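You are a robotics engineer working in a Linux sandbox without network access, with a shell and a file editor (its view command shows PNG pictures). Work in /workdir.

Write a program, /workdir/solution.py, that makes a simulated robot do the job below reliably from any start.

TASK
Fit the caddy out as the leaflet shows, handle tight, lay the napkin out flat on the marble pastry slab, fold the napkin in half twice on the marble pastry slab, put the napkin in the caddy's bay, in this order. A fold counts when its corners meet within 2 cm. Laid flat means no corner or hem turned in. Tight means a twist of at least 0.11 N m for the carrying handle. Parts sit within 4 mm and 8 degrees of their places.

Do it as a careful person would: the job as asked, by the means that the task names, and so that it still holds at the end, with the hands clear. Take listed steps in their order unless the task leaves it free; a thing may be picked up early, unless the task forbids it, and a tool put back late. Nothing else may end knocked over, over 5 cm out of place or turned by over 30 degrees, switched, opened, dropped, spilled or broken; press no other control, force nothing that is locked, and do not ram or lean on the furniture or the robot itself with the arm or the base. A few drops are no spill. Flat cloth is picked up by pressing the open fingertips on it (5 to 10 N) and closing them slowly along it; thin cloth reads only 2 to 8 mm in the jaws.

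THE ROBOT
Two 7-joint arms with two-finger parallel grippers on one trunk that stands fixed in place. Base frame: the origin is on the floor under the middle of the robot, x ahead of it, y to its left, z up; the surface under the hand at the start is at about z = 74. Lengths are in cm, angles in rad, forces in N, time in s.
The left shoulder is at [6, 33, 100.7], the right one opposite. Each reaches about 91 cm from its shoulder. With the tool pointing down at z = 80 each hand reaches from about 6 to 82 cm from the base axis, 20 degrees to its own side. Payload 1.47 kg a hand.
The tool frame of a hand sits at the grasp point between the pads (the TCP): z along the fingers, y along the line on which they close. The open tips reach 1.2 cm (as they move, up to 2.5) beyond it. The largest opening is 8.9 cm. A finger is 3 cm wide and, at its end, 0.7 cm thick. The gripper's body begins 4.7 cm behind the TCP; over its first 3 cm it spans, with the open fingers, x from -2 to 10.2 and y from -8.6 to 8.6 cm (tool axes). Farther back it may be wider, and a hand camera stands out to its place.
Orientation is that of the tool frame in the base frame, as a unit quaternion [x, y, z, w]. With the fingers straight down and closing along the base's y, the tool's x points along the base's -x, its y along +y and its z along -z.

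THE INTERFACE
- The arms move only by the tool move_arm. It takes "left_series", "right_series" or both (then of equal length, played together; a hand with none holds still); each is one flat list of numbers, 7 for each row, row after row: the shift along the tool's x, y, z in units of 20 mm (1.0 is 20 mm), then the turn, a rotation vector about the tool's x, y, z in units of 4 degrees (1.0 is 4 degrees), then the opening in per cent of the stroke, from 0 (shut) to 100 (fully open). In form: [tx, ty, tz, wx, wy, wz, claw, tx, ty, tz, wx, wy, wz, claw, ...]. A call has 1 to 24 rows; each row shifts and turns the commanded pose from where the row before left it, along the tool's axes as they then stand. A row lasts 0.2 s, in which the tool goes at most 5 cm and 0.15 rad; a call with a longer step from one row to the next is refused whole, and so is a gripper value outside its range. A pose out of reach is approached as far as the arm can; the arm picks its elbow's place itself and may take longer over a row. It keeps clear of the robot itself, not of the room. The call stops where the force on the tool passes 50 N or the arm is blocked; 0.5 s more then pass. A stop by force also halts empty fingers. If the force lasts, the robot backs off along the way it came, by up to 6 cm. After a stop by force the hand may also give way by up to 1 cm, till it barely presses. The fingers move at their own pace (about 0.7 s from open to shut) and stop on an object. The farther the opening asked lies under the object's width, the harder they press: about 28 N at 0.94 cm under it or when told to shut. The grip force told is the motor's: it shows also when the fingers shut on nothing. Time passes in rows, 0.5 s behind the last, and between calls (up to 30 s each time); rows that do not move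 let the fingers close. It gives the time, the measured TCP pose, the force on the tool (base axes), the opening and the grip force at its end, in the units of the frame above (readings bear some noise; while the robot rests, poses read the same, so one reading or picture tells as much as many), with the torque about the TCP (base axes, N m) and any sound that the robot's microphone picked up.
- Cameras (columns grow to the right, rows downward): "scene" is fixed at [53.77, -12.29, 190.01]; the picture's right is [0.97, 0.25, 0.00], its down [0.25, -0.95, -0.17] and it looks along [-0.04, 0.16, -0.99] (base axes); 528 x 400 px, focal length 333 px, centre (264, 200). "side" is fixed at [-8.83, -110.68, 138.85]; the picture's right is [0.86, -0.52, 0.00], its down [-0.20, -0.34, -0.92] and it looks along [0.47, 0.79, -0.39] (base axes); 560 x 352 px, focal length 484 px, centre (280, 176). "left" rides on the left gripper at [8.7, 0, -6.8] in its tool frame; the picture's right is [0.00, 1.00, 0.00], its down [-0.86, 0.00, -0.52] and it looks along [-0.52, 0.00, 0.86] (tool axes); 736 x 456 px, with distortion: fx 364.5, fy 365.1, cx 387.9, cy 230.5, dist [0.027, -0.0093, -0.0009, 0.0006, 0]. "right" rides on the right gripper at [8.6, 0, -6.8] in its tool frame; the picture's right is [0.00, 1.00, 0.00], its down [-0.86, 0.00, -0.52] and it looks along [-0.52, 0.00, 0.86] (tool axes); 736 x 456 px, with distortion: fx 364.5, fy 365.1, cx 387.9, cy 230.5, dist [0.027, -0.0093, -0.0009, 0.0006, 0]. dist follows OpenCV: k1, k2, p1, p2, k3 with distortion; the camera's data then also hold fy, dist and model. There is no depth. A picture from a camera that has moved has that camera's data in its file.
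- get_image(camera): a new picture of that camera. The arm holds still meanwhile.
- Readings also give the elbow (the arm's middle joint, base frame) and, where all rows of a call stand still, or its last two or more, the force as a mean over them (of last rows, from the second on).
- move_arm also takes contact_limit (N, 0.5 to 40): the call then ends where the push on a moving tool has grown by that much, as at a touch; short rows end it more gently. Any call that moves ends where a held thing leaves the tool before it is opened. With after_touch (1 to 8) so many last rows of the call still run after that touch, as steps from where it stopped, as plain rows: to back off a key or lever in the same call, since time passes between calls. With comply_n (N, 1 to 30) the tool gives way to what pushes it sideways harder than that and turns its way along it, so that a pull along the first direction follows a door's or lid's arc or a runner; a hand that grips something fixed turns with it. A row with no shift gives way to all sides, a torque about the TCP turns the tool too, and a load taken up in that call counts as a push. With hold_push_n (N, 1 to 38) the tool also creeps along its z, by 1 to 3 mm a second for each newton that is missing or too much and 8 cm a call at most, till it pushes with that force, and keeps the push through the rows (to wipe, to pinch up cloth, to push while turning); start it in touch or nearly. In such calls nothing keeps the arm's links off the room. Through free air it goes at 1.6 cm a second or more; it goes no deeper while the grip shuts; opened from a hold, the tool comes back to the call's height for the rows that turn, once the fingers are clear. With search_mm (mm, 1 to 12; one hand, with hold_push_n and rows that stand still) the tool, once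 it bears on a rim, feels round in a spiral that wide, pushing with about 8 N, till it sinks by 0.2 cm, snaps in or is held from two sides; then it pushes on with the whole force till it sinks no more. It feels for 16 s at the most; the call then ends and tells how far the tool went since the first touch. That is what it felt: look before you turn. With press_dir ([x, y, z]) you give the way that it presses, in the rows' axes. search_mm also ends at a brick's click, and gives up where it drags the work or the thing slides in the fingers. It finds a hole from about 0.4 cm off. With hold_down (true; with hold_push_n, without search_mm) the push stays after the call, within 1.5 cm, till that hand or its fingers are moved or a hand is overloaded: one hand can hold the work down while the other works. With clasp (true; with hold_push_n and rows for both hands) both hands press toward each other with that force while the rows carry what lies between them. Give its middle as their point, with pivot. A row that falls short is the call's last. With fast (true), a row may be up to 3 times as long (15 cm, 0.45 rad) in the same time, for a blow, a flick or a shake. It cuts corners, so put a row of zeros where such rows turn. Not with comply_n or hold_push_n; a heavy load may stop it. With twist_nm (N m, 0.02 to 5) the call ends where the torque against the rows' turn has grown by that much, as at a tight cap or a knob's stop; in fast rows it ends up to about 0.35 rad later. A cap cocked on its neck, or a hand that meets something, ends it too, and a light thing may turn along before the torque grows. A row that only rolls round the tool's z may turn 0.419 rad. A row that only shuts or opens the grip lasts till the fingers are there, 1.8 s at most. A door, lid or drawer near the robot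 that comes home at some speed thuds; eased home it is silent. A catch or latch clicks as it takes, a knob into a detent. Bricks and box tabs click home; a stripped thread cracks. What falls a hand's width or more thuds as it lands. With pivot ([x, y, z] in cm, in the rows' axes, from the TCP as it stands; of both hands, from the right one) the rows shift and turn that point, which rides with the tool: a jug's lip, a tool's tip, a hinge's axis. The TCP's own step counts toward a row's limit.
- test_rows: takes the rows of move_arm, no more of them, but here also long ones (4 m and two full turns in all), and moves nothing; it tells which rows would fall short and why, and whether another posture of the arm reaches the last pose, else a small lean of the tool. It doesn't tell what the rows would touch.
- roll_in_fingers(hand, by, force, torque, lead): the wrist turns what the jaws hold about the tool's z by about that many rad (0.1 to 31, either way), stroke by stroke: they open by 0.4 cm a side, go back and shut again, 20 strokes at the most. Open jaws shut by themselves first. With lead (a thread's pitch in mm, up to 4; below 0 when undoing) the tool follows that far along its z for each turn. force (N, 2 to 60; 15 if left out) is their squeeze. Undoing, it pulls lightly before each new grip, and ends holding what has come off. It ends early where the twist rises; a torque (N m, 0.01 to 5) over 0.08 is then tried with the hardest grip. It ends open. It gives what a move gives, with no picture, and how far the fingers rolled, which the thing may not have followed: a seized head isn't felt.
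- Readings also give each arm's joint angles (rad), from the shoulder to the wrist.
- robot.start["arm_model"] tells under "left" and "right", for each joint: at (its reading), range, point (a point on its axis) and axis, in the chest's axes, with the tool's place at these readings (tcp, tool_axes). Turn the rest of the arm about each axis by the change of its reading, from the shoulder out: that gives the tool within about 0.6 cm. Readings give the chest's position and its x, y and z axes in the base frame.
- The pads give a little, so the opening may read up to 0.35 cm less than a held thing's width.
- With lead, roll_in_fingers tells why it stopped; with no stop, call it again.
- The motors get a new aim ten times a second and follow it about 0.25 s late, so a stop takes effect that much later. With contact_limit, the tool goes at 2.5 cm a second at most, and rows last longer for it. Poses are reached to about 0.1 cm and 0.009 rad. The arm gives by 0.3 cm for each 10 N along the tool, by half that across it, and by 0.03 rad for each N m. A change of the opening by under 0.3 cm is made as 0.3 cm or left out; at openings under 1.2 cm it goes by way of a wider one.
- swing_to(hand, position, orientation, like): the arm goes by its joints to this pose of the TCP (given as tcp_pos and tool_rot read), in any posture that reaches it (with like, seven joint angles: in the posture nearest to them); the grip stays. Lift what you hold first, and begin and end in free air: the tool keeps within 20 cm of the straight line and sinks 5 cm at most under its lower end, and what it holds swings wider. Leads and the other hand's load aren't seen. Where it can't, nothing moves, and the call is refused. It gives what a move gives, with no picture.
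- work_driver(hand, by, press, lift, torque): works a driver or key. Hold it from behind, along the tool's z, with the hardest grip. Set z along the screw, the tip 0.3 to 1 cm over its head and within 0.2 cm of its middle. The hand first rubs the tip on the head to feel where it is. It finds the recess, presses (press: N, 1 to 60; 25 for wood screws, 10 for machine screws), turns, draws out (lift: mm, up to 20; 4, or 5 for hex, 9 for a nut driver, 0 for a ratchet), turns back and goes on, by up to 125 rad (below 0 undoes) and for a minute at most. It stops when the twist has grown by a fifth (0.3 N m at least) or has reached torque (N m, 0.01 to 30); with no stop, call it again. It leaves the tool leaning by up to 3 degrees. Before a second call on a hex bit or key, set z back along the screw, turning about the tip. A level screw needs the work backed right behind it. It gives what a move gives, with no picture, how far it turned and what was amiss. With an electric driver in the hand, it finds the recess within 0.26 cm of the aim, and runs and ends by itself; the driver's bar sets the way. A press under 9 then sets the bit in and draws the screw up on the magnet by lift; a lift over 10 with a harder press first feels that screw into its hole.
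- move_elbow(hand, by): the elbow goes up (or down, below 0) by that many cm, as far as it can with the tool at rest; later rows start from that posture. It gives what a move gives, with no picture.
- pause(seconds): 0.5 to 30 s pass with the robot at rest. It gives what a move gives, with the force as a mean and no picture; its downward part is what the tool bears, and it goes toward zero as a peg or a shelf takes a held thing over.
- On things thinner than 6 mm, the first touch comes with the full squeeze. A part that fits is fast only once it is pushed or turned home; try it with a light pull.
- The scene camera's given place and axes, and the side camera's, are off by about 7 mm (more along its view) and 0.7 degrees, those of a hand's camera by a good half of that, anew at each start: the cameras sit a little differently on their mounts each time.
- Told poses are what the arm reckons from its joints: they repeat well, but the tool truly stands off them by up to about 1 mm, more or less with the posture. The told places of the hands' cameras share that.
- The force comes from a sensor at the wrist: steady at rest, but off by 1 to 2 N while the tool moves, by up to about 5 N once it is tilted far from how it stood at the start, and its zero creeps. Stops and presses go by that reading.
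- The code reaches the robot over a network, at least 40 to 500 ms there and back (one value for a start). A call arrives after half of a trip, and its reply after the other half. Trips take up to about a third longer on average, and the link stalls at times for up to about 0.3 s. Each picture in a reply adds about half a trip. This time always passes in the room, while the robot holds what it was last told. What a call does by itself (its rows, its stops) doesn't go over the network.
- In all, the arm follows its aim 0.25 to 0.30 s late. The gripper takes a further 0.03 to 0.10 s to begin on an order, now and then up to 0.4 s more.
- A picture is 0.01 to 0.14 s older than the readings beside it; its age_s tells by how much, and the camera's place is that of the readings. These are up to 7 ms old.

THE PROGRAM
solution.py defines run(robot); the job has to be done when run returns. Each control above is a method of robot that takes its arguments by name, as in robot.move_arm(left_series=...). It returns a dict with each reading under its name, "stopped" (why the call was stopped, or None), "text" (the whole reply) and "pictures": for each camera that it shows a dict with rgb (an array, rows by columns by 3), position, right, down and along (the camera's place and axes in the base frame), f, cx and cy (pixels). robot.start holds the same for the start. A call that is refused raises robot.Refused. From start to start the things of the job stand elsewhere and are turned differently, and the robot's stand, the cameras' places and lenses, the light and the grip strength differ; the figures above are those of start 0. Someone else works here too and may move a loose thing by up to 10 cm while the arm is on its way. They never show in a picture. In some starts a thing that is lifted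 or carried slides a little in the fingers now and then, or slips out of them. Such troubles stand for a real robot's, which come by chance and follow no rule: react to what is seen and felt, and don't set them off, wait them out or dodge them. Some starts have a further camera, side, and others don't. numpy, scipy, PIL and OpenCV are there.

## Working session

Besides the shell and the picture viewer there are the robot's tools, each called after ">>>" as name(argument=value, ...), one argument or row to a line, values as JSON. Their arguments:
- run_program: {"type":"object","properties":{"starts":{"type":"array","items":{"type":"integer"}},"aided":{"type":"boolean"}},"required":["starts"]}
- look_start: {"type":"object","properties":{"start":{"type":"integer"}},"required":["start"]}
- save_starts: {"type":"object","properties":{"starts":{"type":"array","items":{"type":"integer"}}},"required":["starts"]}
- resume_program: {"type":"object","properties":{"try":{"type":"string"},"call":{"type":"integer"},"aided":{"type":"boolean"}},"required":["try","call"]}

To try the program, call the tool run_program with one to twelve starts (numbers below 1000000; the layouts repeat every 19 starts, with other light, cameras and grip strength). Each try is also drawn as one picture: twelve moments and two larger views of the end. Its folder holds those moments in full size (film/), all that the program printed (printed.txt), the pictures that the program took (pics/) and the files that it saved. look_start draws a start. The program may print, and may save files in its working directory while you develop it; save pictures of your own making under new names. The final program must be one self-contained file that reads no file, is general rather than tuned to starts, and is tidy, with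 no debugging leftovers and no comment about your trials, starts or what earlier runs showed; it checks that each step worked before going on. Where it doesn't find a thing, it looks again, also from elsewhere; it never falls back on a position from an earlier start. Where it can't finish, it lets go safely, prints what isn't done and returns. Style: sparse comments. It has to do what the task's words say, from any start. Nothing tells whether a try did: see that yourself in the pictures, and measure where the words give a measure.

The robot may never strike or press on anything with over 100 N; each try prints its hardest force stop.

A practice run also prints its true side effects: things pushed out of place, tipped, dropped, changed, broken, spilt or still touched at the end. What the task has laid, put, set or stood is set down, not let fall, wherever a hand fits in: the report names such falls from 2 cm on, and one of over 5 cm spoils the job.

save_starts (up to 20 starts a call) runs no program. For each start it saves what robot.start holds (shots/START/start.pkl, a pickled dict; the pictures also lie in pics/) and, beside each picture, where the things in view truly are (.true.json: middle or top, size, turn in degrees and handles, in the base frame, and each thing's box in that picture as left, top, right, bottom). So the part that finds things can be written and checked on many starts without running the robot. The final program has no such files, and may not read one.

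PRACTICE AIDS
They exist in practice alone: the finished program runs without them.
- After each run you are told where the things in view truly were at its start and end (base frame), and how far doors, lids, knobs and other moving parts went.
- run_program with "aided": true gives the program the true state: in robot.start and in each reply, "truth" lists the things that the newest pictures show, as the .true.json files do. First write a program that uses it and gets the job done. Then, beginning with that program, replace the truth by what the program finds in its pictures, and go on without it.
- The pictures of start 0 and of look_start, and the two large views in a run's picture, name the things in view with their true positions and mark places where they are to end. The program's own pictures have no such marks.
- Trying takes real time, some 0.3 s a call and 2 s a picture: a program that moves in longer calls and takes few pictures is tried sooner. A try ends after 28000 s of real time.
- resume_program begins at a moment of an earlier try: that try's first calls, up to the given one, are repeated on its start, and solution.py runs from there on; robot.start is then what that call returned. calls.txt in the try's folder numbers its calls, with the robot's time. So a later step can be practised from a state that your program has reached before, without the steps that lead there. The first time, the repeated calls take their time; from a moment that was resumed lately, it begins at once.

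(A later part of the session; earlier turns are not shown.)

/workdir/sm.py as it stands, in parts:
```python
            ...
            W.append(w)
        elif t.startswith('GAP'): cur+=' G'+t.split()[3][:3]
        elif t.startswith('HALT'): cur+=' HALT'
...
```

>>> run_program(
  starts=[60,63,65,66,67,69,70,71,72,73,74,75],
  aided=true,
)

```text
start 60: the program ran to its end; ended at 380 s after 184 calls; force stops 0; side effects: none; picture: runs/062_start60/film.png
truly, at the start (base frame, cm): table caddy middle [44.6, 7.5, 75.9], turned -173.0 degrees; salt shaker middle [35.9, 26.7, 78.3], turned -89.0 degrees; pepper shaker middle [37.4, 34.9, 78.3], turned -154.0 degrees; toothpick holder middle [43.4, 26.8, 78.1], turned -89.0 degrees; mustard pot middle [46.6, 35.6, 77.1], turned -142.0 degrees; mustard pot lid middle [51.4, 27.4, 76.3], turned -89.0 degrees; carrying handle middle [57.3, 33.7, 81.1], turned -89.0 degrees; napkin middle [66.4, -34.7, 75.9], its own corners [[65.9, -43.1, 74.1], [58.6, -34.5, 74.2], [72.8, -24.7, 74.1], [80.9, -35.9, 74.1]], 26% lying open; marble pastry slab top [54.5, -29.5, 74.0], turned 90.0 degrees; caddy's bay top [44.2, 10.4, 75.6], turned -173.0 degrees; small maple board middle [47.1, 16.4, 74.5], turned -89.0 degrees; handle block middle [57.3, 33.7, 75.8], turned -89.0 degrees; caddy leaflet middle [83.5, 3.3, 87.3], turned -93.0 degrees
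truly, at the end (base frame, cm): table caddy middle [44.6, 7.5, 75.9], turned -173.0 degrees; salt shaker middle [35.9, 26.7, 78.3], turned -89.0 degrees; pepper shaker middle [37.4, 34.9, 78.3], turned -154.0 degrees; toothpick holder middle [43.4, 26.8, 78.1], turned -89.0 degrees; mustard pot middle [46.6, 35.6, 77.1], turned -142.0 degrees; mustard pot lid middle [51.4, 27.4, 76.3], turned -89.0 degrees; carrying handle middle [57.3, 33.7, 81.1], turned -89.0 degrees; napkin middle [46.1, 9.9, 75.9], its own corners [[38.7, 1.2, 76.4], [38.6, 1.4, 75.9], [38.5, 1.9, 75.7], [38.7, 2.2, 75.6]], 26% lying open; marble pastry slab top [54.5, -29.5, 74.0], turned 90.0 degrees; caddy's bay top [44.2, 10.4, 75.6], turned -173.0 degrees; handle block middle [57.3, 33.7, 75.8], turned -89.0 degrees; small maple board middle [47.1, 16.4, 74.5], turned -89.0 degrees

start 63: the program ran to its end; ended at 487 s after 222 calls; force stops 0; side effects: none; picture: runs/062_start63/film.png
truly, at the start (base frame, cm): table caddy middle [39.5, 20.6, 75.9], turned -86.0 degrees; salt shaker middle [25.7, 38.1, 78.3], turned 51.0 degrees; pepper shaker middle [26.6, 52.4, 75.7], turned -176.0 degrees; toothpick holder middle [34.7, 38.3, 78.1], turned -86.0 degrees; mustard pot middle [38.2, 46.3, 77.1], turned -132.0 degrees; mustard pot lid middle [49.1, 38.1, 76.3], turned 11.0 degrees; carrying handle middle [48.2, 46.0, 81.1], turned -86.0 degrees; napkin middle [59.1, -28.2, 75.9], its own corners [[54.6, -34.2, 74.1], [52.8, -23.2, 74.2], [69.7, -22.3, 74.1], [70.2, -37.3, 74.1]], 26% lying open; marble pastry slab top [44.5, -19.5, 74.0], turned 90.0 degrees; caddy's bay top [36.6, 20.4, 75.6], turned -86.0 degrees
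truly, at the end (base frame, cm): table caddy middle [39.5, 20.6, 75.9], turned -86.0 degrees; salt shaker middle [25.7, 38.1, 78.3], turned 51.0 degrees; toothpick holder middle [34.7, 38.3, 78.1], turned -86.0 degrees; mustard pot middle [38.2, 46.3, 77.1], turned -132.0 degrees; mustard pot lid middle [49.1, 38.1, 76.3], turned 11.0 degrees; carrying handle middle [48.2, 46.0, 81.1], turned -86.0 degrees; napkin middle [37.3, 21.8, 75.9], its own corners [[31.4, 12.4, 75.7], [30.8, 12.5, 75.7], [31.6, 12.6, 75.9], [31.1, 13.1, 75.7]], 26% lying open; marble pastry slab top [44.5, -19.5, 74.0], turned 90.0 degrees; caddy's bay top [36.6, 20.4, 75.6], turned -86.0 degrees; handle block middle [48.2, 46.0, 75.8], turned -86.0 degrees; small maple board middle [39.0, 28.0, 74.5], turned -86.0 degrees

start 65: the program ran to its end; ended at 345 s after 183 calls; force stops 0; side effects: none; picture: runs/062_start65/film.png
truly, at the start (base frame, cm): table caddy middle [48.4, 14.5, 75.9], turned -90.0 degrees; salt shaker middle [34.9, 33.4, 78.3], turned 70.0 degrees; pepper shaker middle [35.2, 39.0, 78.3], turned -15.0 degrees; toothpick holder middle [44.8, 32.5, 78.1], turned -90.0 degrees; mustard pot middle [49.6, 41.0, 77.1], turned 70.0 degrees; mustard pot lid middle [52.8, 33.1, 76.3], turned -90.0 degrees; carrying handle middle [58.8, 39.3, 81.1], turned -90.0 degrees; napkin middle [73.9, -25.0, 75.8], its own corners [[74.3, -32.3, 74.1], [66.1, -25.9, 74.2], [80.7, -14.0, 74.1], [88.1, -28.7, 74.1]], 31% lying open; marble pastry slab top [54.5, -24.5, 74.0], turned 90.0 degrees; caddy's bay top [45.5, 14.5, 75.6], turned -90.0 degrees; small maple board middle [48.4, 22.0, 74.5], turned -90.0 degrees; handle block middle [58.8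, 39.3, 75.8], turned -90.0 degrees
truly, at the end (base frame, cm): table caddy middle [48.4, 14.5, 75.9], turned -90.0 degrees; salt shaker middle [34.9, 33.4, 78.3], turned 70.0 degrees; pepper shaker middle [35.2, 39.0, 78.3], turned -15.0 degrees; toothpick holder middle [44.8, 32.5, 78.1], turned -90.0 degrees; mustard pot middle [49.6, 41.0, 77.1], turned 70.0 degrees; mustard pot lid middle [52.8, 33.1, 76.3], turned -90.0 degrees; carrying handle middle [58.8, 39.3, 81.1], turned -90.0 degrees; napkin middle [46.0, 16.2, 75.9], its own corners [[38.9, 7.2, 75.7], [38.5, 8.7, 75.7], [39.1, 7.6, 76.0], [39.1, 7.7, 75.9]], 26% lying open; marble pastry slab top [54.5, -24.5, 74.0], turned 90.0 degrees; caddy's bay top [45.5, 14.5, 75.6], turned -90.0 degrees; handle block middle [58.8, 39.3, 75.8], turned -90.0 degrees; small maple board middle [48.4, 22.0, 74.5], turned -90.0 degrees

start 66: the program ran to its end; ended at 652 s after 262 calls; force stops 0; side effects: table caddy is still touched; picture: runs/062_start66/film.png
truly, at the start (base frame, cm): table caddy middle [35.1, 9.3, 75.9], turned 0.0 degrees; salt shaker middle [25.7, 36.2, 78.3], turned -76.0 degrees; pepper shaker middle [42.1, 40.8, 78.3], turned 6.0 degrees; toothpick holder middle [34.5, 30.5, 78.1], turned 94.0 degrees; mustard pot middle [35.6, 40.7, 77.1], turned -106.0 degrees; mustard pot lid middle [45.7, 31.7, 76.3], turned 170.0 degrees; carrying handle middle [47.3, 38.5, 81.1], turned -92.0 degrees; napkin middle [63.8, -27.5, 76.0], its own corners [[59.7, -34.3, 74.1], [55.5, -25.1, 74.1], [72.1, -19.6, 74.1], [77.9, -32.3, 74.1]], 27% lying open; marble pastry slab top [44.5, -24.5, 74.0], turned 90.0 degrees; caddy's bay top [35.2, 6.4, 75.6], turned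 0.0 degrees; small maple board middle [36.3, 21.6, 74.5], turned -92.0 degrees; handle block middle [47.3, 38.5, 75.8], turned -92.0 degrees; caddy leaflet middle [69.4, 9.3, 87.3], turned -88.0 degrees
truly, at the end (base frame, cm): table caddy middle [20.2, -19.8, 81.1], turned -50.0 degrees; salt shaker middle [25.7, 36.2, 78.3], turned -76.0 degrees; pepper shaker middle [42.1, 40.8, 78.3], turned 6.0 degrees; toothpick holder middle [34.4, 30.5, 78.1], turned 94.0 degrees; mustard pot middle [35.6, 40.7, 77.1], turned -106.0 degrees; mustard pot lid middle [45.7, 31.7, 76.3], turned 170.0 degrees; carrying handle middle [47.3, 38.5, 81.1], turned -92.0 degrees; napkin middle [58.1, -38.5, 75.0], its own corners [[51.0, -32.9, 75.3], [51.7, -24.7, 75.2], [44.3, -39.5, 74.7], [53.7, -45.2, 74.2]], 34% lying open; marble pastry slab top [44.5, -24.5, 74.0], turned 90.0 degrees; caddy's bay top [18.1, -21.5, 82.1], turned -50.0 degrees; handle block middle [47.3, 38.5, 75.8], turned -92.0 degrees; small maple board middle [36.3, 21.6, 74.5], turned -92.0 degrees

start 67: the program ran to its end; ended at 491 s after 250 calls; force stops 0; side effects: none; picture: runs/062_start67/film.png
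truly, at the start (base frame, cm): table caddy middle [44.9, 5.1, 75.9], turned 20.0 degrees; salt shaker middle [31.3, 25.6, 78.3], turned -162.0 degrees; pepper shaker middle [57.3, 27.7, 78.3], turned -134.0 degrees; toothpick holder middle [41.1, 28.5, 78.1], turned -86.0 degrees; mustard pot middle [32.0, 35.7, 77.1], turned 109.0 degrees; mustard pot lid middle [49.0, 29.6, 76.3], turned -86.0 degrees; carrying handle middle [54.6, 36.3, 81.1], turned -86.0 degrees; napkin middle [57.7, -35.4, 76.2], its own corners [[54.6, -42.1, 74.1], [51.0, -31.8, 74.1], [68.0, -31.4, 74.1], [69.6, -43.5, 74.1]], 27% lying open; marble pastry slab top [49.5, -29.5, 74.0], turned 90.0 degrees; caddy's bay top [45.9, 2.3, 75.6], turned 20.0 degrees; small maple board middle [45.4, 18.3, 74.5], turned -86.0 degrees; handle block middle [54.6, 36.3, 75.8], turned -86.0 degrees
truly, at the end (base frame, cm): table caddy middle [44.9, 5.1, 75.9], turned 20.0 degrees; salt shaker middle [31.3, 25.6, 78.3], turned -162.0 degrees; pepper shaker middle [57.3, 27.7, 78.3], turned -134.0 degrees; toothpick holder middle [41.1, 28.5, 78.1], turned -86.0 degrees; mustard pot middle [32.0, 35.7, 77.1], turned 109.0 degrees; mustard pot lid middle [49.0, 29.6, 76.3], turned -86.0 degrees; carrying handle middle [54.6, 36.3, 81.1], turned -86.0 degrees; napkin middle [44.6, 2.3, 75.9], its own corners [[49.7, 12.4, 76.3], [50.4, 12.0, 76.1], [49.6, 12.3, 76.2], [49.2, 12.3, 76.1]], 26% lying open; marble pastry slab top [49.5, -29.5, 74.0], turned 90.0 degrees; caddy's bay top [45.9, 2.3, 75.6], turned 20.0 degrees; handle block middle [54.6, 36.3, 75.8], turned -86.0 degrees; small maple board middle [45.4, 18.3, 74.5], turned -86.0 degrees

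start 69: the program ran to its end; ended at 806 s after 399 calls; force stops 0; side effects: none; picture: runs/062_start69/film.png
truly, at the start (base frame, cm): table caddy middle [40.6, 22.9, 75.9], turned -80.0 degrees; salt shaker middle [41.0, 47.6, 78.3], turned 129.0 degrees; pepper shaker middle [24.9, 47.6, 78.3], turned -71.0 degrees; toothpick holder middle [35.7, 40.3, 78.1], turned 139.0 degrees; mustard pot middle [34.4, 47.2, 77.1], turned -80.0 degrees; mustard pot lid middle [41.9, 41.8, 76.3], turned -80.0 degrees; carrying handle middle [46.8, 49.0, 81.1], turned -80.0 degrees; napkin middle [61.8, -22.1, 75.9], its own corners [[59.6, -30.0, 74.1], [53.8, -21.3, 74.1], [71.2, -15.5, 74.1], [76.1, -23.8, 74.1]], 26% lying open; marble pastry slab top [44.5, -14.5, 74.0], turned 90.0 degrees; caddy's bay top [37.8, 22.4, 75.6], turned -80.0 degrees; small maple board middle [39.3, 30.2, 74.5], turned -80.0 degrees; handle block middle [46.8, 49.0, 75.8], turned -80.0 degrees; caddy leaflet middle [74.6, 29.6, 87.3], turned -76.0 degrees
truly, at the end (base frame, cm): table caddy middle [40.6, 22.9, 75.9], turned -80.0 degrees; salt shaker middle [41.0, 47.6, 78.3], turned 129.0 degrees; pepper shaker middle [24.9, 47.6, 78.3], turned -71.0 degrees; toothpick holder middle [35.7, 40.3, 78.1], turned 139.0 degrees; mustard pot middle [34.4, 47.2, 77.1], turned -80.0 degrees; mustard pot lid middle [41.9, 41.8, 76.3], turned -80.0 degrees; carrying handle middle [46.8, 49.0, 81.1], turned -80.0 degrees; napkin middle [38.2, 24.0, 75.9], its own corners [[47.9, 18.0, 76.3], [47.2, 18.0, 76.3], [47.8, 18.7, 75.7], [47.3, 18.0, 76.1]], 26% lying open; marble pastry slab top [44.5, -14.5, 74.0], turned 90.0 degrees; caddy's bay top [37.8,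 22.4, 75.6], turned -80.0 degrees; handle block middle [46.8, 49.0, 75.8], turned -80.0 degrees; small maple board middle [39.3, 30.2, 74.5], turned -80.0 degrees; caddy leaflet middle [74.6, 29.6, 87.3], turned -76.0 degrees

start 70: the program ran to its end; ended at 680 s after 287 calls; force stops 1, the hardest at 50 N; side effects: none; picture: runs/062_start70/film.png
truly, at the start (base frame, cm): table caddy middle [38.2, 18.2, 75.9], turned -92.0 degrees; salt shaker middle [27.1, 38.0, 78.3], turned -102.0 degrees; pepper shaker middle [29.9, 45.7, 78.3], turned -101.0 degrees; toothpick holder middle [34.4, 34.3, 78.1], turned -14.0 degrees; mustard pot middle [42.8, 45.9, 77.1], turned -163.0 degrees; mustard pot lid middle [43.1, 36.6, 76.3], turned -92.0 degrees; carrying handle middle [49.3, 42.7, 81.1], turned -92.0 degrees; napkin middle [59.8, -32.1, 75.9], its own corners [[57.9, -40.1, 74.1], [50.7, -32.3, 74.1], [65.8, -21.3, 74.1], [75.0, -34.1, 74.1]], 28% lying open; marble pastry slab top [44.5, -19.5, 74.0], turned 90.0 degrees; caddy's bay top [35.3, 18.3, 75.6], turned -92.0 degrees; small maple board middle [38.4, 25.7, 74.5], turned -92.0 degrees; handle block middle [49.3, 42.7, 75.8], turned -92.0 degrees; caddy leaflet middle [71.5, 14.4, 87.3], turned -92.0 degrees
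truly, at the end (base frame, cm): table caddy middle [38.2, 18.2, 75.9], turned -92.0 degrees; salt shaker middle [27.1, 38.0, 78.3], turned -102.0 degrees; pepper shaker middle [29.9, 45.7, 78.3], turned -101.0 degrees; toothpick holder middle [34.4, 34.3, 78.1], turned -14.0 degrees; mustard pot middle [42.8, 45.9, 77.1], turned -163.0 degrees; mustard pot lid middle [43.1, 36.6, 76.3], turned -92.0 degrees; carrying handle middle [49.3, 42.7, 81.1], turned -92.0 degrees; napkin middle [40.9, -8.7, 74.6], its own corners [[24.5, 3.1, 74.4], [28.4, -11.6, 77.9], [59.7, -11.0, 75.8], [53.4, -3.8, 74.1]], 49% lying open; marble pastry slab top [44.5, -19.5, 74.0], turned 90.0 degrees; caddy's bay top [35.3, 18.3, 75.6], turned -92.0 degrees; handle block middle [49.3, 42.7, 75.8], turned -92.0 degrees; small maple board middle [38.4, 25.7, 74.5], turned -92.0 degrees

start 71: the program ran to its end; ended at 668 s after 262 calls; force stops 0; side effects: none; picture: runs/062_start71/film.png
truly, at the start (base frame, cm): table caddy middle [38.6, 19.2, 75.9], turned 13.0 degrees; salt shaker middle [38.2, 49.7, 78.3], turned 101.0 degrees; pepper shaker middle [24.3, 47.6, 78.3], turned 57.0 degrees; toothpick holder middle [50.0, 40.3, 78.1], turned 29.0 degrees; mustard pot middle [31.2, 48.4, 77.1], turned -142.0 degrees; mustard pot lid middle [43.0, 41.5, 76.3], turned -90.0 degrees; carrying handle middle [49.0, 47.7, 81.1], turned -90.0 degrees; napkin middle [55.6, -21.2, 76.0], its own corners [[53.0, -27.9, 74.1], [48.3, -19.3, 74.1], [66.0, -17.5, 74.1], [64.4, -31.9, 74.1]], 28% lying open; marble pastry slab top [44.5, -14.5, 74.0], turned 90.0 degrees; caddy's bay top [39.3, 16.4, 75.6], turned 13.0 degrees; small maple board middle [38.5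, 30.5, 74.5], turned -90.0 degrees; caddy leaflet middle [67.1, 25.3, 87.3], turned -92.0 degrees; handle block middle [49.0, 47.7, 75.8], turned -90.0 degrees
truly, at the end (base frame, cm): table caddy middle [38.6, 19.2, 75.9], turned 13.0 degrees; salt shaker middle [38.2, 49.7, 78.3], turned 101.0 degrees; pepper shaker middle [24.3, 47.6, 78.3], turned 57.0 degrees; toothpick holder middle [50.0, 40.3, 78.1], turned 29.0 degrees; mustard pot middle [31.2, 48.4, 77.1], turned -142.0 degrees; mustard pot lid middle [43.0, 41.5, 76.3], turned -90.0 degrees; carrying handle middle [49.0, 47.7, 81.1], turned -90.0 degrees; napkin middle [48.2, -15.6, 74.2], its own corners [[31.9, -30.9, 74.1], [64.5, -31.7, 74.1], [64.7, -5.1, 74.2], [33.1, -1.4, 76.2]], 87% lying open; marble pastry slab top [44.5, -14.5, 74.0], turned 90.0 degrees; caddy's bay top [39.3, 16.4, 75.6], turned 13.0 degrees; handle block middle [49.0, 47.7, 75.8], turned -90.0 degrees; small maple board middle [38.5, 30.5, 74.5], turned -90.0 degrees; caddy leaflet middle [67.1, 25.3, 87.3], turned -92.0 degrees

start 72: the program ran to its end; ended at 668 s after 324 calls; force stops 0; side effects: none; picture: runs/062_start72/film.png
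truly, at the start (base frame, cm): table caddy middle [53.6, 9.5, 75.9], turned 94.0 degrees; salt shaker middle [47.3, 39.7, 78.3], turned -95.0 degrees; pepper shaker middle [66.3, 31.5, 78.3], turned 93.0 degrees; toothpick holder middle [53.0, 27.4, 78.1], turned 171.0 degrees; mustard pot middle [54.8, 40.1, 77.1], turned -76.0 degrees; mustard pot lid middle [58.0, 32.4, 76.3], turned -89.0 degrees; carrying handle middle [63.8, 38.7, 81.1], turned -89.0 degrees; napkin middle [72.0, -31.6, 76.1], its own corners [[70.2, -39.1, 74.1], [64.5, -30.5, 74.2], [80.4, -25.0, 74.1], [83.6, -37.1, 74.1]], 27% lying open; marble pastry slab top [59.5, -24.5, 74.0], turned 90.0 degrees; caddy's bay top [56.4, 9.6, 75.6], turned 94.0 degrees; small maple board middle [53.8, 21.3, 74.5], turned -89.0 degrees; handle block middle [63.8, 38.7, 75.8], turned -89.0 degrees
truly, at the end (base frame, cm): table caddy middle [53.6, 9.5, 75.9], turned 94.0 degrees; salt shaker middle [47.3, 39.7, 78.3], turned -95.0 degrees; pepper shaker middle [66.3, 31.5, 78.3], turned 93.0 degrees; toothpick holder middle [53.0, 27.4, 78.1], turned 171.0 degrees; mustard pot middle [54.8, 40.1, 77.1], turned -76.0 degrees; mustard pot lid middle [58.0, 32.4, 76.3], turned -89.0 degrees; carrying handle middle [63.8, 38.7, 81.1], turned -89.0 degrees; napkin middle [67.4, -30.7, 75.4], its own corners [[51.8, -33.5, 74.2], [57.8, -21.7, 74.1], [71.1, -18.4, 74.6], [77.0, -40.9, 77.3]], 45% lying open; marble pastry slab top [59.5, -24.5, 74.0], turned 90.0 degrees; caddy's bay top [56.4, 9.6, 75.6], turned 94.0 degrees; handle block middle [63.8, 38.7, 75.8], turned -89.0 degrees; small maple board middle [53.8, 21.3, 74.5], turned -89.0 degrees

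start 73: the program ran to its end; ended at 648 s after 323 calls; force stops 0; side effects: none; picture: runs/062_start73/film.png
truly, at the start (base frame, cm): table caddy middle [40.4, 9.4, 75.9], turned -81.0 degrees; salt shaker middle [40.2, 35.6, 78.3], turned -103.0 degrees; pepper shaker middle [24.0, 28.4, 78.3], turned -59.0 degrees; toothpick holder middle [34.1, 26.6, 78.1], turned -81.0 degrees; mustard pot middle [32.1, 35.7, 77.1], turned 132.0 degrees; mustard pot lid middle [40.1, 28.1, 76.3], turned 27.0 degrees; carrying handle middle [46.9, 35.5, 81.1], turned -81.0 degrees; napkin middle [60.4, -38.0, 75.9], its own corners [[58.6, -47.1, 74.1], [52.5, -35.7, 74.1], [67.3, -26.0, 74.1], [75.4, -39.7, 74.1]], 29% lying open; marble pastry slab top [44.5, -29.5, 74.0], turned 90.0 degrees; caddy's bay top [37.5, 9.0, 75.6], turned -81.0 degrees; small maple board middle [39.2, 16.8, 74.5], turned -81.0 degrees; caddy leaflet middle [72.5, 6.1, 87.3], turned -94.0 degrees; handle block middle [46.9, 35.5, 75.8], turned -81.0 degrees
truly, at the end (base frame, cm): table caddy middle [40.4, 9.4, 75.9], turned -81.0 degrees; salt shaker middle [40.2, 35.6, 78.3], turned -103.0 degrees; pepper shaker middle [24.0, 28.4, 78.3], turned -59.0 degrees; toothpick holder middle [34.1, 26.6, 78.1], turned -81.0 degrees; mustard pot middle [32.1, 35.7, 77.1], turned 132.0 degrees; mustard pot lid middle [40.1, 28.1, 76.3], turned 27.0 degrees; carrying handle middle [46.9, 35.5, 81.1], turned -81.0 degrees; napkin middle [41.3, -29.8, 74.1], its own corners [[25.8, -47.6, 74.2], [24.3, -15.2, 75.0], [57.0, -12.0, 74.2], [58.3, -45.1, 74.1]], 98% lying open; marble pastry slab top [44.5, -29.5, 74.0], turned 90.0 degrees; caddy's bay top [37.5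, 9.0, 75.6], turned -81.0 degrees; handle block middle [46.9, 35.5, 75.8], turned -81.0 degrees; small maple board middle [39.2, 16.8, 74.5], turned -81.0 degrees

start 74: the program ran to its end; ended at 703 s after 444 calls; force stops 0; side effects: none; picture: runs/062_start74/film.png
truly, at the start (base frame, cm): table caddy middle [39.2, 23.1, 75.9], turned -87.0 degrees; salt shaker middle [25.8, 41.8, 78.3], turned 148.0 degrees; pepper shaker middle [26.8, 47.5, 78.3], turned -87.0 degrees; toothpick holder middle [48.7, 41.1, 78.1], turned -33.0 degrees; mustard pot middle [41.5, 50.8, 77.1], turned 110.0 degrees; mustard pot lid middle [34.0, 41.0, 76.3], turned 124.0 degrees; carrying handle middle [48.3, 48.3, 81.1], turned -87.0 degrees; napkin middle [59.1, -23.6, 75.9], its own corners [[55.8, -31.0, 74.1], [51.7, -20.7, 74.2], [68.5, -17.6, 74.1], [69.9, -32.3, 74.1]], 28% lying open; marble pastry slab top [44.5, -14.5, 74.0], turned 90.0 degrees; caddy's bay top [36.3, 22.9, 75.6], turned -87.0 degrees; small maple board middle [38.8, 30.6, 74.5], turned -87.0 degrees; handle block middle [48.3, 48.3, 75.8], turned -87.0 degrees; caddy leaflet middle [74.1, 31.0, 87.3], turned -104.0 degrees
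truly, at the end (base frame, cm): table caddy middle [39.2, 23.1, 75.9], turned -87.0 degrees; salt shaker middle [25.8, 41.8, 78.3], turned 148.0 degrees; pepper shaker middle [26.8, 47.5, 78.3], turned -87.0 degrees; toothpick holder middle [48.7, 41.1, 78.1], turned -33.0 degrees; mustard pot middle [41.5, 50.8, 77.1], turned 110.0 degrees; mustard pot lid middle [34.0, 41.0, 76.3], turned 124.0 degrees; carrying handle middle [48.3, 48.3, 81.1], turned -87.0 degrees; napkin middle [43.4, -15.7, 74.1], its own corners [[60.7, -1.0, 74.1], [58.7, -32.1, 75.8], [25.7, -29.9, 75.5], [28.4, 1.6, 75.2]], 98% lying open; marble pastry slab top [44.5, -14.5, 74.0], turned 90.0 degrees; caddy's bay top [36.3, 22.9, 75.6], turned -87.0 degrees; handle block middle [48.3, 48.3, 75.8], turned -87.0 degrees; small maple board middle [38.8, 30.6, 74.5], turned -87.0 degrees; caddy leaflet middle [74.1, 31.0, 87.3], turned -104.0 degrees

start 75: the program ran to its end; ended at 343 s after 205 calls; force stops 0; side effects: none; picture: runs/062_start75/film.png
truly, at the start (base frame, cm): table caddy middle [48.5, 18.0, 75.9], turned -90.0 degrees; salt shaker middle [41.3, 44.9, 78.3], turned 54.0 degrees; pepper shaker middle [34.3, 43.6, 78.3], turned -177.0 degrees; toothpick holder middle [45.9, 34.3, 78.1], turned -95.0 degrees; mustard pot middle [64.5, 35.9, 76.8], turned 47.0 degrees; mustard pot lid middle [53.0, 36.5, 76.3], turned -90.0 degrees; carrying handle middle [59.0, 42.7, 81.1], turned -90.0 degrees; napkin middle [64.2, -25.9, 75.9], its own corners [[65.9, -33.6, 74.1], [56.8, -27.7, 74.1], [69.8, -15.8, 74.1], [78.8, -27.0, 74.1]], 29% lying open; marble pastry slab top [54.5, -19.5, 74.0], turned 90.0 degrees; caddy's bay top [45.6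, 18.0, 75.6], turned -90.0 degrees; small maple board middle [48.5, 25.5, 74.5], turned -90.0 degrees; handle block middle [59.0, 42.7, 75.8], turned -90.0 degrees
truly, at the end (base frame, cm): table caddy middle [48.5, 18.0, 75.9], turned -90.0 degrees; salt shaker middle [41.3, 44.9, 78.3], turned 54.0 degrees; pepper shaker middle [34.3, 43.6, 78.3], turned -177.0 degrees; toothpick holder middle [45.9, 34.3, 78.1], turned -95.0 degrees; mustard pot middle [64.5, 35.9, 76.8], turned 47.0 degrees; mustard pot lid middle [53.0, 36.5, 76.3], turned -90.0 degrees; carrying handle middle [59.0, 42.7, 81.1], turned -90.0 degrees; napkin middle [46.9, 18.8, 75.9], its own corners [[55.6, 11.6, 76.1], [55.3, 11.4, 76.2], [55.9, 12.6, 75.7], [55.7, 12.4, 75.7]], 26% lying open; marble pastry slab top [54.5, -19.5, 74.0], turned 90.0 degrees; caddy's bay top [45.6, 18.0, 75.6], turned -90.0 degrees; handle block middle [59.0, 42.7, 75.8], turned -90.0 degrees; small maple board middle [48.5, 25.5, 74.5], turned -90.0 degrees
```

```bash
cd /workdir; sed -i "s/elif t.startswith('GAP'): cur+=' G'+t.split()\[3\]\[:3\]/elif t.startswith('GAP'): cur+=' G'+t.split()[3][:3]+'\/'+t.split()[4][:3]\n        elif t.startswith('SEAM'): cur+=' F'+t.split()[-1]\n        elif t.startswith('TAUT'): cur+='[%s%.0f>%.0f]'%(t.split()[1][0],float(t.split()[2]),float(t.split()[3]))\n        elif 'out of reach' in t: cur+='!'/; s/V={.*/V={(6.2,4.0):'U'}/" sm.py; python3 sm.py 062
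```

```text
60:  #10=26 tip+ #11=49 part+ #12=55 hem+ s2 #13=100d0.6 half+ F0.58 s2 #17=51 S1 G0.6/0.5 G0.0/0.2 slide+ #19=48 S1 fold- #21=25 S2 G1.0/0.7 slide+ #22=25 S2 stow+ #25=26 S2 G1.2/0.1
63:  #10=26 chord+[T15>16]! #11=34 chord-[T22>27] #12=61 hem- s2 #13=97d1.7 s1 #14=97d0.6 half+ F0.48 s2 #18=50 S1 G0.1/0.6 G1.6/1.1 slide+ #20=50 S1 slide+ #22=49 S1 fold- #24=26 S2 G2.2/1.2 slide+ #25=26 S2 stow- #28=26 S2 G0.8/0.3
65:  #10=31 tip- #11=36 part+ #12=89d7.6 hem+ s2 #13=98d0.8 half+ F0.25 s2 #17=52 S1 G0.6/0.8 G0.5/0.6 slide+ #19=52 S1 fold- #21=26 S2 G1.4/0.6 slide+ #22=26 S2 stow- #25=26 S2 G1.5/0.3
66:  #10=27 tip+ #11=55 chord+ HALT #13=26 tip- #14=34 tip-x0 #15=34 tip+ #16=36 chord+[T17>19] #17=34 tip- #18=35 chord-[T23>26] #20=35 tip+ #21=37 tip+x2 #23=21 tip- #24=31 chord+x0 #25=34 tip+x0 #26=34
67:  #10=27 tip+ #11=43 part- #12=94d4.4 hem+ s2 #13=94d3.9 s1 s1 s1 #14=97d1.5 s1 #15=96d1.4 hem- s2 #16=99d1.9 s1 #17=98d0.8 half+ F0.6 s2 #21=50 S1 G1.4/0.5 G2.4/0.9 slide+ #23=51 S1 fold- #25=27 S2 G2.6/1.0 slide+ #26=27 S2 stow+ #29=26 S2 G1.2/0.3
69:  #10=26 tip+ #11=50 part+ #12=61 chord+[T25>27] #13=87d3.5 hem+x0 #14=87d3.1 hem+ s2 #15=97d0.6 half+ F1.08 s2 #19=51 S1 G0.3/2.4 G0.4/1.9 s1 s1 #20=52 S1 G0.6/2.7 G0.5/2.1 hem+U s2 #21=87d4.7 part+ #22=89d3.3 hem+ s2 #23=95d1.7 s1 s1 #24=97d1.0 s1 s1 #25=97d1.1 hem- s2 #26=99d0.6 half+ F0.68 s2 #30=53 S1 G0.7/0.6 G0.6/1.1 slide+ #32=51 S1 fold- #34=24 S2 G1.7/0.9 slide+ #35=26 S2 stow- #38=26 S2 G1.1/0.5
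70:  #10=28 tip- #11=37 chord+[F24>28] #12=55 part+ #13=95d2.2 s1 s1 s1 #14=97d2.3 s1 s1 #15=87d3.9 hem+x1 #16=75 tip- #17=36 part- #18=85d5.0 hem+ s2 #19=48 part- #20=75 part+ #21=99d1.9 s1 #22=99d0.9 half+ HALT #23=97d1.1 hem-!!! #24=49
71:  #10=28 chord+[T15>27] #12=37 chord-[T20>22] #13=36 chord-!! #14=36 part- #15=37 tip- #16=37 chord-[F21>28]! #17=44 chord-[T17>26] #18=84d5.0 hem+ s2 #19=87d3.4 hem+ s2 #20=87d3.4 hem+ s2 #22=89d3.2 hem+ s2 #23=87d3.4
72:  #10=27 tip- #11=37 part+ #12=52 part-!! #13=52 part-!! #14=52 part+ #15=49 tip- #16=38 tip+ #17=46 tip+ #18=45 part-!! #19=45 tip-x0 #20=45 part+ #21=53 chord+[T13>13]! #22=48 part- #23=53 tip- #24=41 tip+ #25=50 tip- #27=35 tip- #28=45
73:  #12=29 tip- #13=38 chord-[T16>23] #14=65 chord-[T22>25] #15=72 chord-x1 #17=64 chord+[T23>24] #18=65 tip+ #20=45 tip+ #21=50 chord+!! #22=50 tip-x0 #23=50 tip+ #24=38 chord+[T24>27] #26=52 chord-[T21>23] #27=86d3.3 hem+ s2 #28=98d0.6
74:  #10=28 chord+![T15>17] #11=32 chord-!! #12=32 chord+[F19>28] #13=34 chord-!! #14=34 tip- #15=41 part-!!!!!! #16=19 chord+!! #17=19 chord-[T15>19]! #18=37 tip- #19=44 part+x2 #20=59 chord+[T26>28] #21=78 hem-! s2 #22=96d1.8 s1! #23=97d1.3 hem- s2 #24=98d1.0
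75:  #10=29 tip- #11=32 chord+[T21>26] #12=87d3.3 hem+ s2 #13=98d0.6 half+ F0.37 s2 #17=50 S1 G0.6/0.9 G0.5/0.7 slide+ #19=50 S1 fold- #21=26 S2 G1.2/0.3 slide+ #22=24 S2 stow- #25=26 S2 G1.4/0.5
```

```bash
cd /workdir; grep -h "out of reach\|passed its\|blocked" runs/062*/log.txt | grep -v HALT | sed 's/, approached as far as the arm can//; s/ (1 is at the shoulder)//' | cut -c1-240 | head -50
```

```text
[97/209]   ! left hand out of reach: row 13 (row 13: the arm is stretched; short by 0.6 cm and 0.0 rad) [1.1, 1.4, 0.5, 0.3, -0.7, 1.4, 1.3] [-1.3, 0.9, 1.3, 2.2, -1.1, 1.1, 0.7]
[135/275]   ! stopped in row 3 (left hand): the arm was blocked (hand on the other arm); the commanded pose is now the measured one
[601/1497]   ! stopped in row 4 (right hand): the force on the tool passed its limit at 50 N (the readings are from after the stop); the commanded pose is now the measured one
[646/1596]   ! left hand out of reach: row 5 (row 5: joint 1 at its end; short by 3.5 cm and 0.035 rad) [3.1, -1.0, -1.6, 1.2, -1.1, 1.6, -2.0] [0.6, -0.6, 0.1, 2.5, 0.1, 1.2, 0.7]
[647/1601]   ! left hand out of reach: row 1 (row 1: joint 1 at its end; short by 3.4 cm and 0.017 rad) [3.1, -1.0, -1.6, 1.2, -1.1, 1.5, -2.0] [0.6, -0.6, 0.1, 2.6, 0.1, 1.2, 0.7]
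[203/526]   ! left hand out of reach: row 17 (row 17: the arm would meet the other arm; short by 3.3 cm and 0.0 rad) [-0.3, -0.5, 1.2, 2.1, 0.4, 1.1, 0.5] [0.4, 0.3, 0.2, 2.2, -0.1, 0.6, 0.8]
[343/1026]   ! left hand out of reach: row 3 (row 3: the arm would meet the other arm; short by 1.5 cm and 0.0 rad) [1.0, 1.1, 0.8, 0.9, -0.8, 1.3, 1.6] [-0.4, 0.3, 0.4, 2.1, -0.2, 0.8, 0.1]
[144/314]   ! left hand out of reach: row 17 (row 17: the arm would meet the other arm; short by 4.1 cm and 0.0 rad) [-1.0, -0.6, 1.9, 2.0, 0.6, 0.8, 0.6] [0.8, 0.7, -0.6, 1.7, 0.4, 1.1, 0.1]
[168/357]   ! left hand out of reach: row 15 (row 15: the arm would meet the other arm; short by 3.2 cm and 0.0 rad) [-1.3, -0.6, 2.1, 1.9, 0.6, 0.6, 0.3] [0.7, 0.8, -0.6, 1.5, 0.5, 1.0, 0.2]
[351/961]   ! left hand out of reach: row 17 (row 17: the arm would meet the other arm; short by 0.8 cm and 0.0 rad) [0.3, 0.8, 0.7, 1.4, -0.8, 0.9, 0.9] [0.4, 1.2, -0.5, 0.8, 0.5, 1.3, 0.3]
[399/1231]   ! left hand out of reach: row 16 (row 16: the arm would meet the other arm; short by 3.4 cm and 0.0 rad) [0.3, 0.9, 1.1, 1.3, -0.8, 1.4, 0.8] [0.4, 0.7, -0.7, 1.8, 0.5, 0.9, -3.1]
[84/184]   ! left hand out of reach: row 2 (row 2: the arm would meet the other arm; short by 0.8 cm and 0.035 rad) [0.5, -0.3, 0.2, 2.0, 0.0, 1.4, 0.7] [-0.0, 0.6, 1.1, 1.2, -0.5, 1.5, 1.0]
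[116/274]   ! left hand out of reach: row 17 (row 17: the arm would meet the other arm; short by 1.2 cm and 0.017 rad) [1.2, 0.4, -0.1, 1.8, -0.1, 0.8, 0.7] [-2.1, -0.4, 2.2, 2.3, 0.5, 0.7, 0.2]
[190/521]   ! left hand out of reach: row 16 (row 16: the arm would meet the other arm; short by 1.9 cm and 0.017 rad) [0.9, 0.3, 0.1, 1.9, -0.2, 0.8, 0.7] [-2.1, -0.6, 2.1, 2.1, 0.7, 0.9, 0.1]
[265/800]   ! left hand out of reach: row 16 (row 16: the arm would meet the other arm; short by 0.2 cm and 0.07 rad) [0.9, -0.6, 0.1, 2.3, -0.1, 1.3, 0.9] [-1.8, -0.8, 1.8, 1.0, 1.0, 2.2, 0.4]
[268/814]   ! left hand out of reach: row 1 (row 1: the arm would meet the other arm; short by 2.8 cm and 0.07 rad) [0.9, -0.6, 0.1, 2.3, -0.1, 1.3, 0.9] [-1.6, -0.7, 1.8, 1.2, 0.8, 2.0, 0.3]
[269/820]   ! left hand out of reach: row 2 (row 2: the arm would meet the other arm; short by 2.0 cm and 0.017 rad) [0.9, -0.5, 0.2, 2.3, -0.2, 1.2, 1.0] [-1.5, -0.7, 1.7, 1.4, 0.7, 1.9, 0.3]
[270/824]   ! left hand out of reach: row 1 (row 1: the arm would meet the other arm; short by 1.9 cm and 0.017 rad) [0.9, -0.4, 0.2, 2.3, -0.2, 1.2, 1.1] [-1.5, -0.6, 1.7, 1.5, 0.7, 1.9, 0.2]
[271/829]   ! left hand out of reach: row 1 (row 1: the arm would meet the other arm; short by 3.5 cm and 0.017 rad) [0.9, -0.4, 0.2, 2.3, -0.2, 1.2, 1.1] [-1.4, -0.6, 1.6, 1.6, 0.7, 1.8, 0.2]
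[317/1010]   ! left hand out of reach: row 13 (row 13: the arm would meet the other arm; short by 2.4 cm and 0.035 rad) [0.4, -0.2, 0.5, 2.5, 0.1, 0.8, 0.4] [-1.4, -0.9, 1.9, 2.0, 1.1, 1.1, 0.3]
[363/1211]   ! left hand out of reach: row 1 (row 1: the arm would meet the other arm; short by 2.3 cm and 0.0 rad) [0.2, -0.1, 0.5, 2.5, 0.1, 0.7, 0.7] [-1.7, -0.9, 2.1, 1.5, 0.8, 1.2, 0.3]
[577/2631]   ! right hand out of reach: row 3 (row 3: the arm would meet the robot's body; short by 1.4 cm and 0.0 rad) [0.1, -0.1, 0.9, 2.5, 0.1, 0.7, -0.6] [-1.7, 2.0, 1.9, 2.9, -1.4, 2.0, -0.3]
[623/2718]   ! right hand out of reach: row 6 (row 6: the arm would meet the robot's body; short by 0.1 cm and 0.0 rad) [-0.6, -0.7, 0.2, 2.3, 0.2, 1.2, -0.2] [-1.7, 1.6, 1.6, 2.9, -1.5, 1.6, 2.0]
```

```bash
cd /workdir && wc -l src/*.py && cat c.sh f.sh build.sh && cat src/exp13.py src/main.py
```

```text
   744 src/cloth_do.py
   439 src/cloth_do_044.py
   531 src/cloth_do_056.py
   578 src/cloth_do_058.py
   634 src/cloth_do_060.py
   701 src/cloth_do_061.py
   257 src/cloth_see.py
   209 src/cloth_see_061.py
   437 src/core.py
    34 src/dbg.py
    31 src/dbgc.py
    17 src/e1.py
    32 src/exp1.py
    28 src/exp10.py
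    38 src/exp11.py
    38 src/exp12.py
    32 src/exp13.py
    16 src/exp2.py
    13 src/exp3.py
    47 src/exp4.py
     9 src/exp5.py
    21 src/exp6.py
    19 src/exp7.py
    34 src/exp8.py
    18 src/exp9.py
    17 src/main.py
   354 src/old_cloth_do.py
   434 src/parts_do.py
   236 src/parts_see.py
    14 src/res.py
   187 src/room.py
   166 src/survey.py
    83 src/xl.py
   162 src/xlib.py
  6610 total
./build.sh core survey room parts_see parts_do cloth_see cloth_do dbg dbgc exp7 exp13
./build.sh core survey room parts_see parts_do cloth_see cloth_do main dbg dbgc exp11
#!/bin/bash
cd /workdir; : > solution.py
for f in "$@"; do cat src/$f.py >> solution.py; printf '\n\n' >> solution.py; done
python3 - <<'P'
s=open('/workdir/solution.py').read().rstrip()+'\n'
open('/workdir/solution.py','w').write(s); compile(s,'solution.py','exec')
P

def corners_now(self):
    return np.array(TRUTH['napkin']['own_corners'])
def seen_gap(self, cloth, index, est, corners, match):
    if 'napkin' not in TRUTH: return log(self.rig, 'GAP', NPIC[0], len(self.spines), est, est)
    q = corners_now(self); place = cloth.corners[index]; R = np.array([cloth.edges[index].way, -cloth.edges[index - 1].way])
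    if abs(R[0] @ self.spines[-1]) < 0.7: R = R[::-1]
    q = q[np.argsort(np.linalg.norm(q[:, :2] - place, axis=1))[:2 * len(self.spines)]]; q = q[np.argsort(-q[:, 2])]
    gap = max(norm(a - b) for a, b in itertools.combinations(q, 2))
    log(self.rig, 'GAP', NPIC[0], len(self.spines), gap, est, 'm', match, 'doubt', self.doubt, 'seen', np.round((np.array(corners) - place) @ R.T, 1), 'q', np.round(at((q[:, :2] - place) @ R.T, q[:, 2] - 74), 1))
Napkin.seen_gap = seen_gap
ORDER = [None]
def seen_hem(self, seam):
    if 'napkin' not in TRUTH: return
    q = corners_now(self); order = np.argsort(q[:, 2]); local = seam.local(q)
    ORDER[0] = [i for pair in (order[:2], order[2:]) for i in sorted(pair, key=lambda i: local[i, 1])]
    log(self.rig, 'HEM', NPIC[0], seam.centre, np.degrees(seam.angle), np.round(at(local, q[:, 2] - 74)[ORDER[0]], 1))
Napkin.seen_hem = seen_hem
def released(self, hold, frame):
    if hold.kind in ('half', 'fold') and 'napkin' in TRUTH:
        self.rig.picture('right'); q = corners_now(self)
        local = at(Rect(frame.world((hold.sense * hold.depth, 0)), frame.angle + np.pi * (hold.sense < 0)).local(q), q[:, 2] - 74)
        local = local[ORDER[0]] if ORDER[0] is not None else local
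        log(self.rig, 'RELEASED', NPIC[0], hold.kind, hold.sense, hold.tag[0], np.round(local, 1))
Napkin.released = released
_advance = Napkin.advance
def advance(self, cloth):
    t = self.rig.state['time_s']
    if t > CAP + 90 * len(self.spines): raise Failed('time cap')
    return _advance(self, cloth)
Napkin.advance = advance
CAP = 640
# ---------------------------------------------------------------- the job

def run(robot):
    rig = Rig(robot)
    room = Room(rig)
    to_do = ["fit the caddy out", "lay out, fold and stow the napkin", "look the caddy over"]
    try:
        slab, views = survey(rig, room)
        fitter = Fitter(rig, room, slab, views)
        for step in (fitter.fit_out, Napkin(rig, room, slab, fitter).do, fitter.fit_out):
            step()
            to_do.pop(0)
    except (Failed, Halted) as trouble:
        print(f"Stopped: {trouble}. Not done: {'; '.join(to_do)}.")
    for hand in HANDS:
        with suppress(Halted):
            room.park(hand)
```

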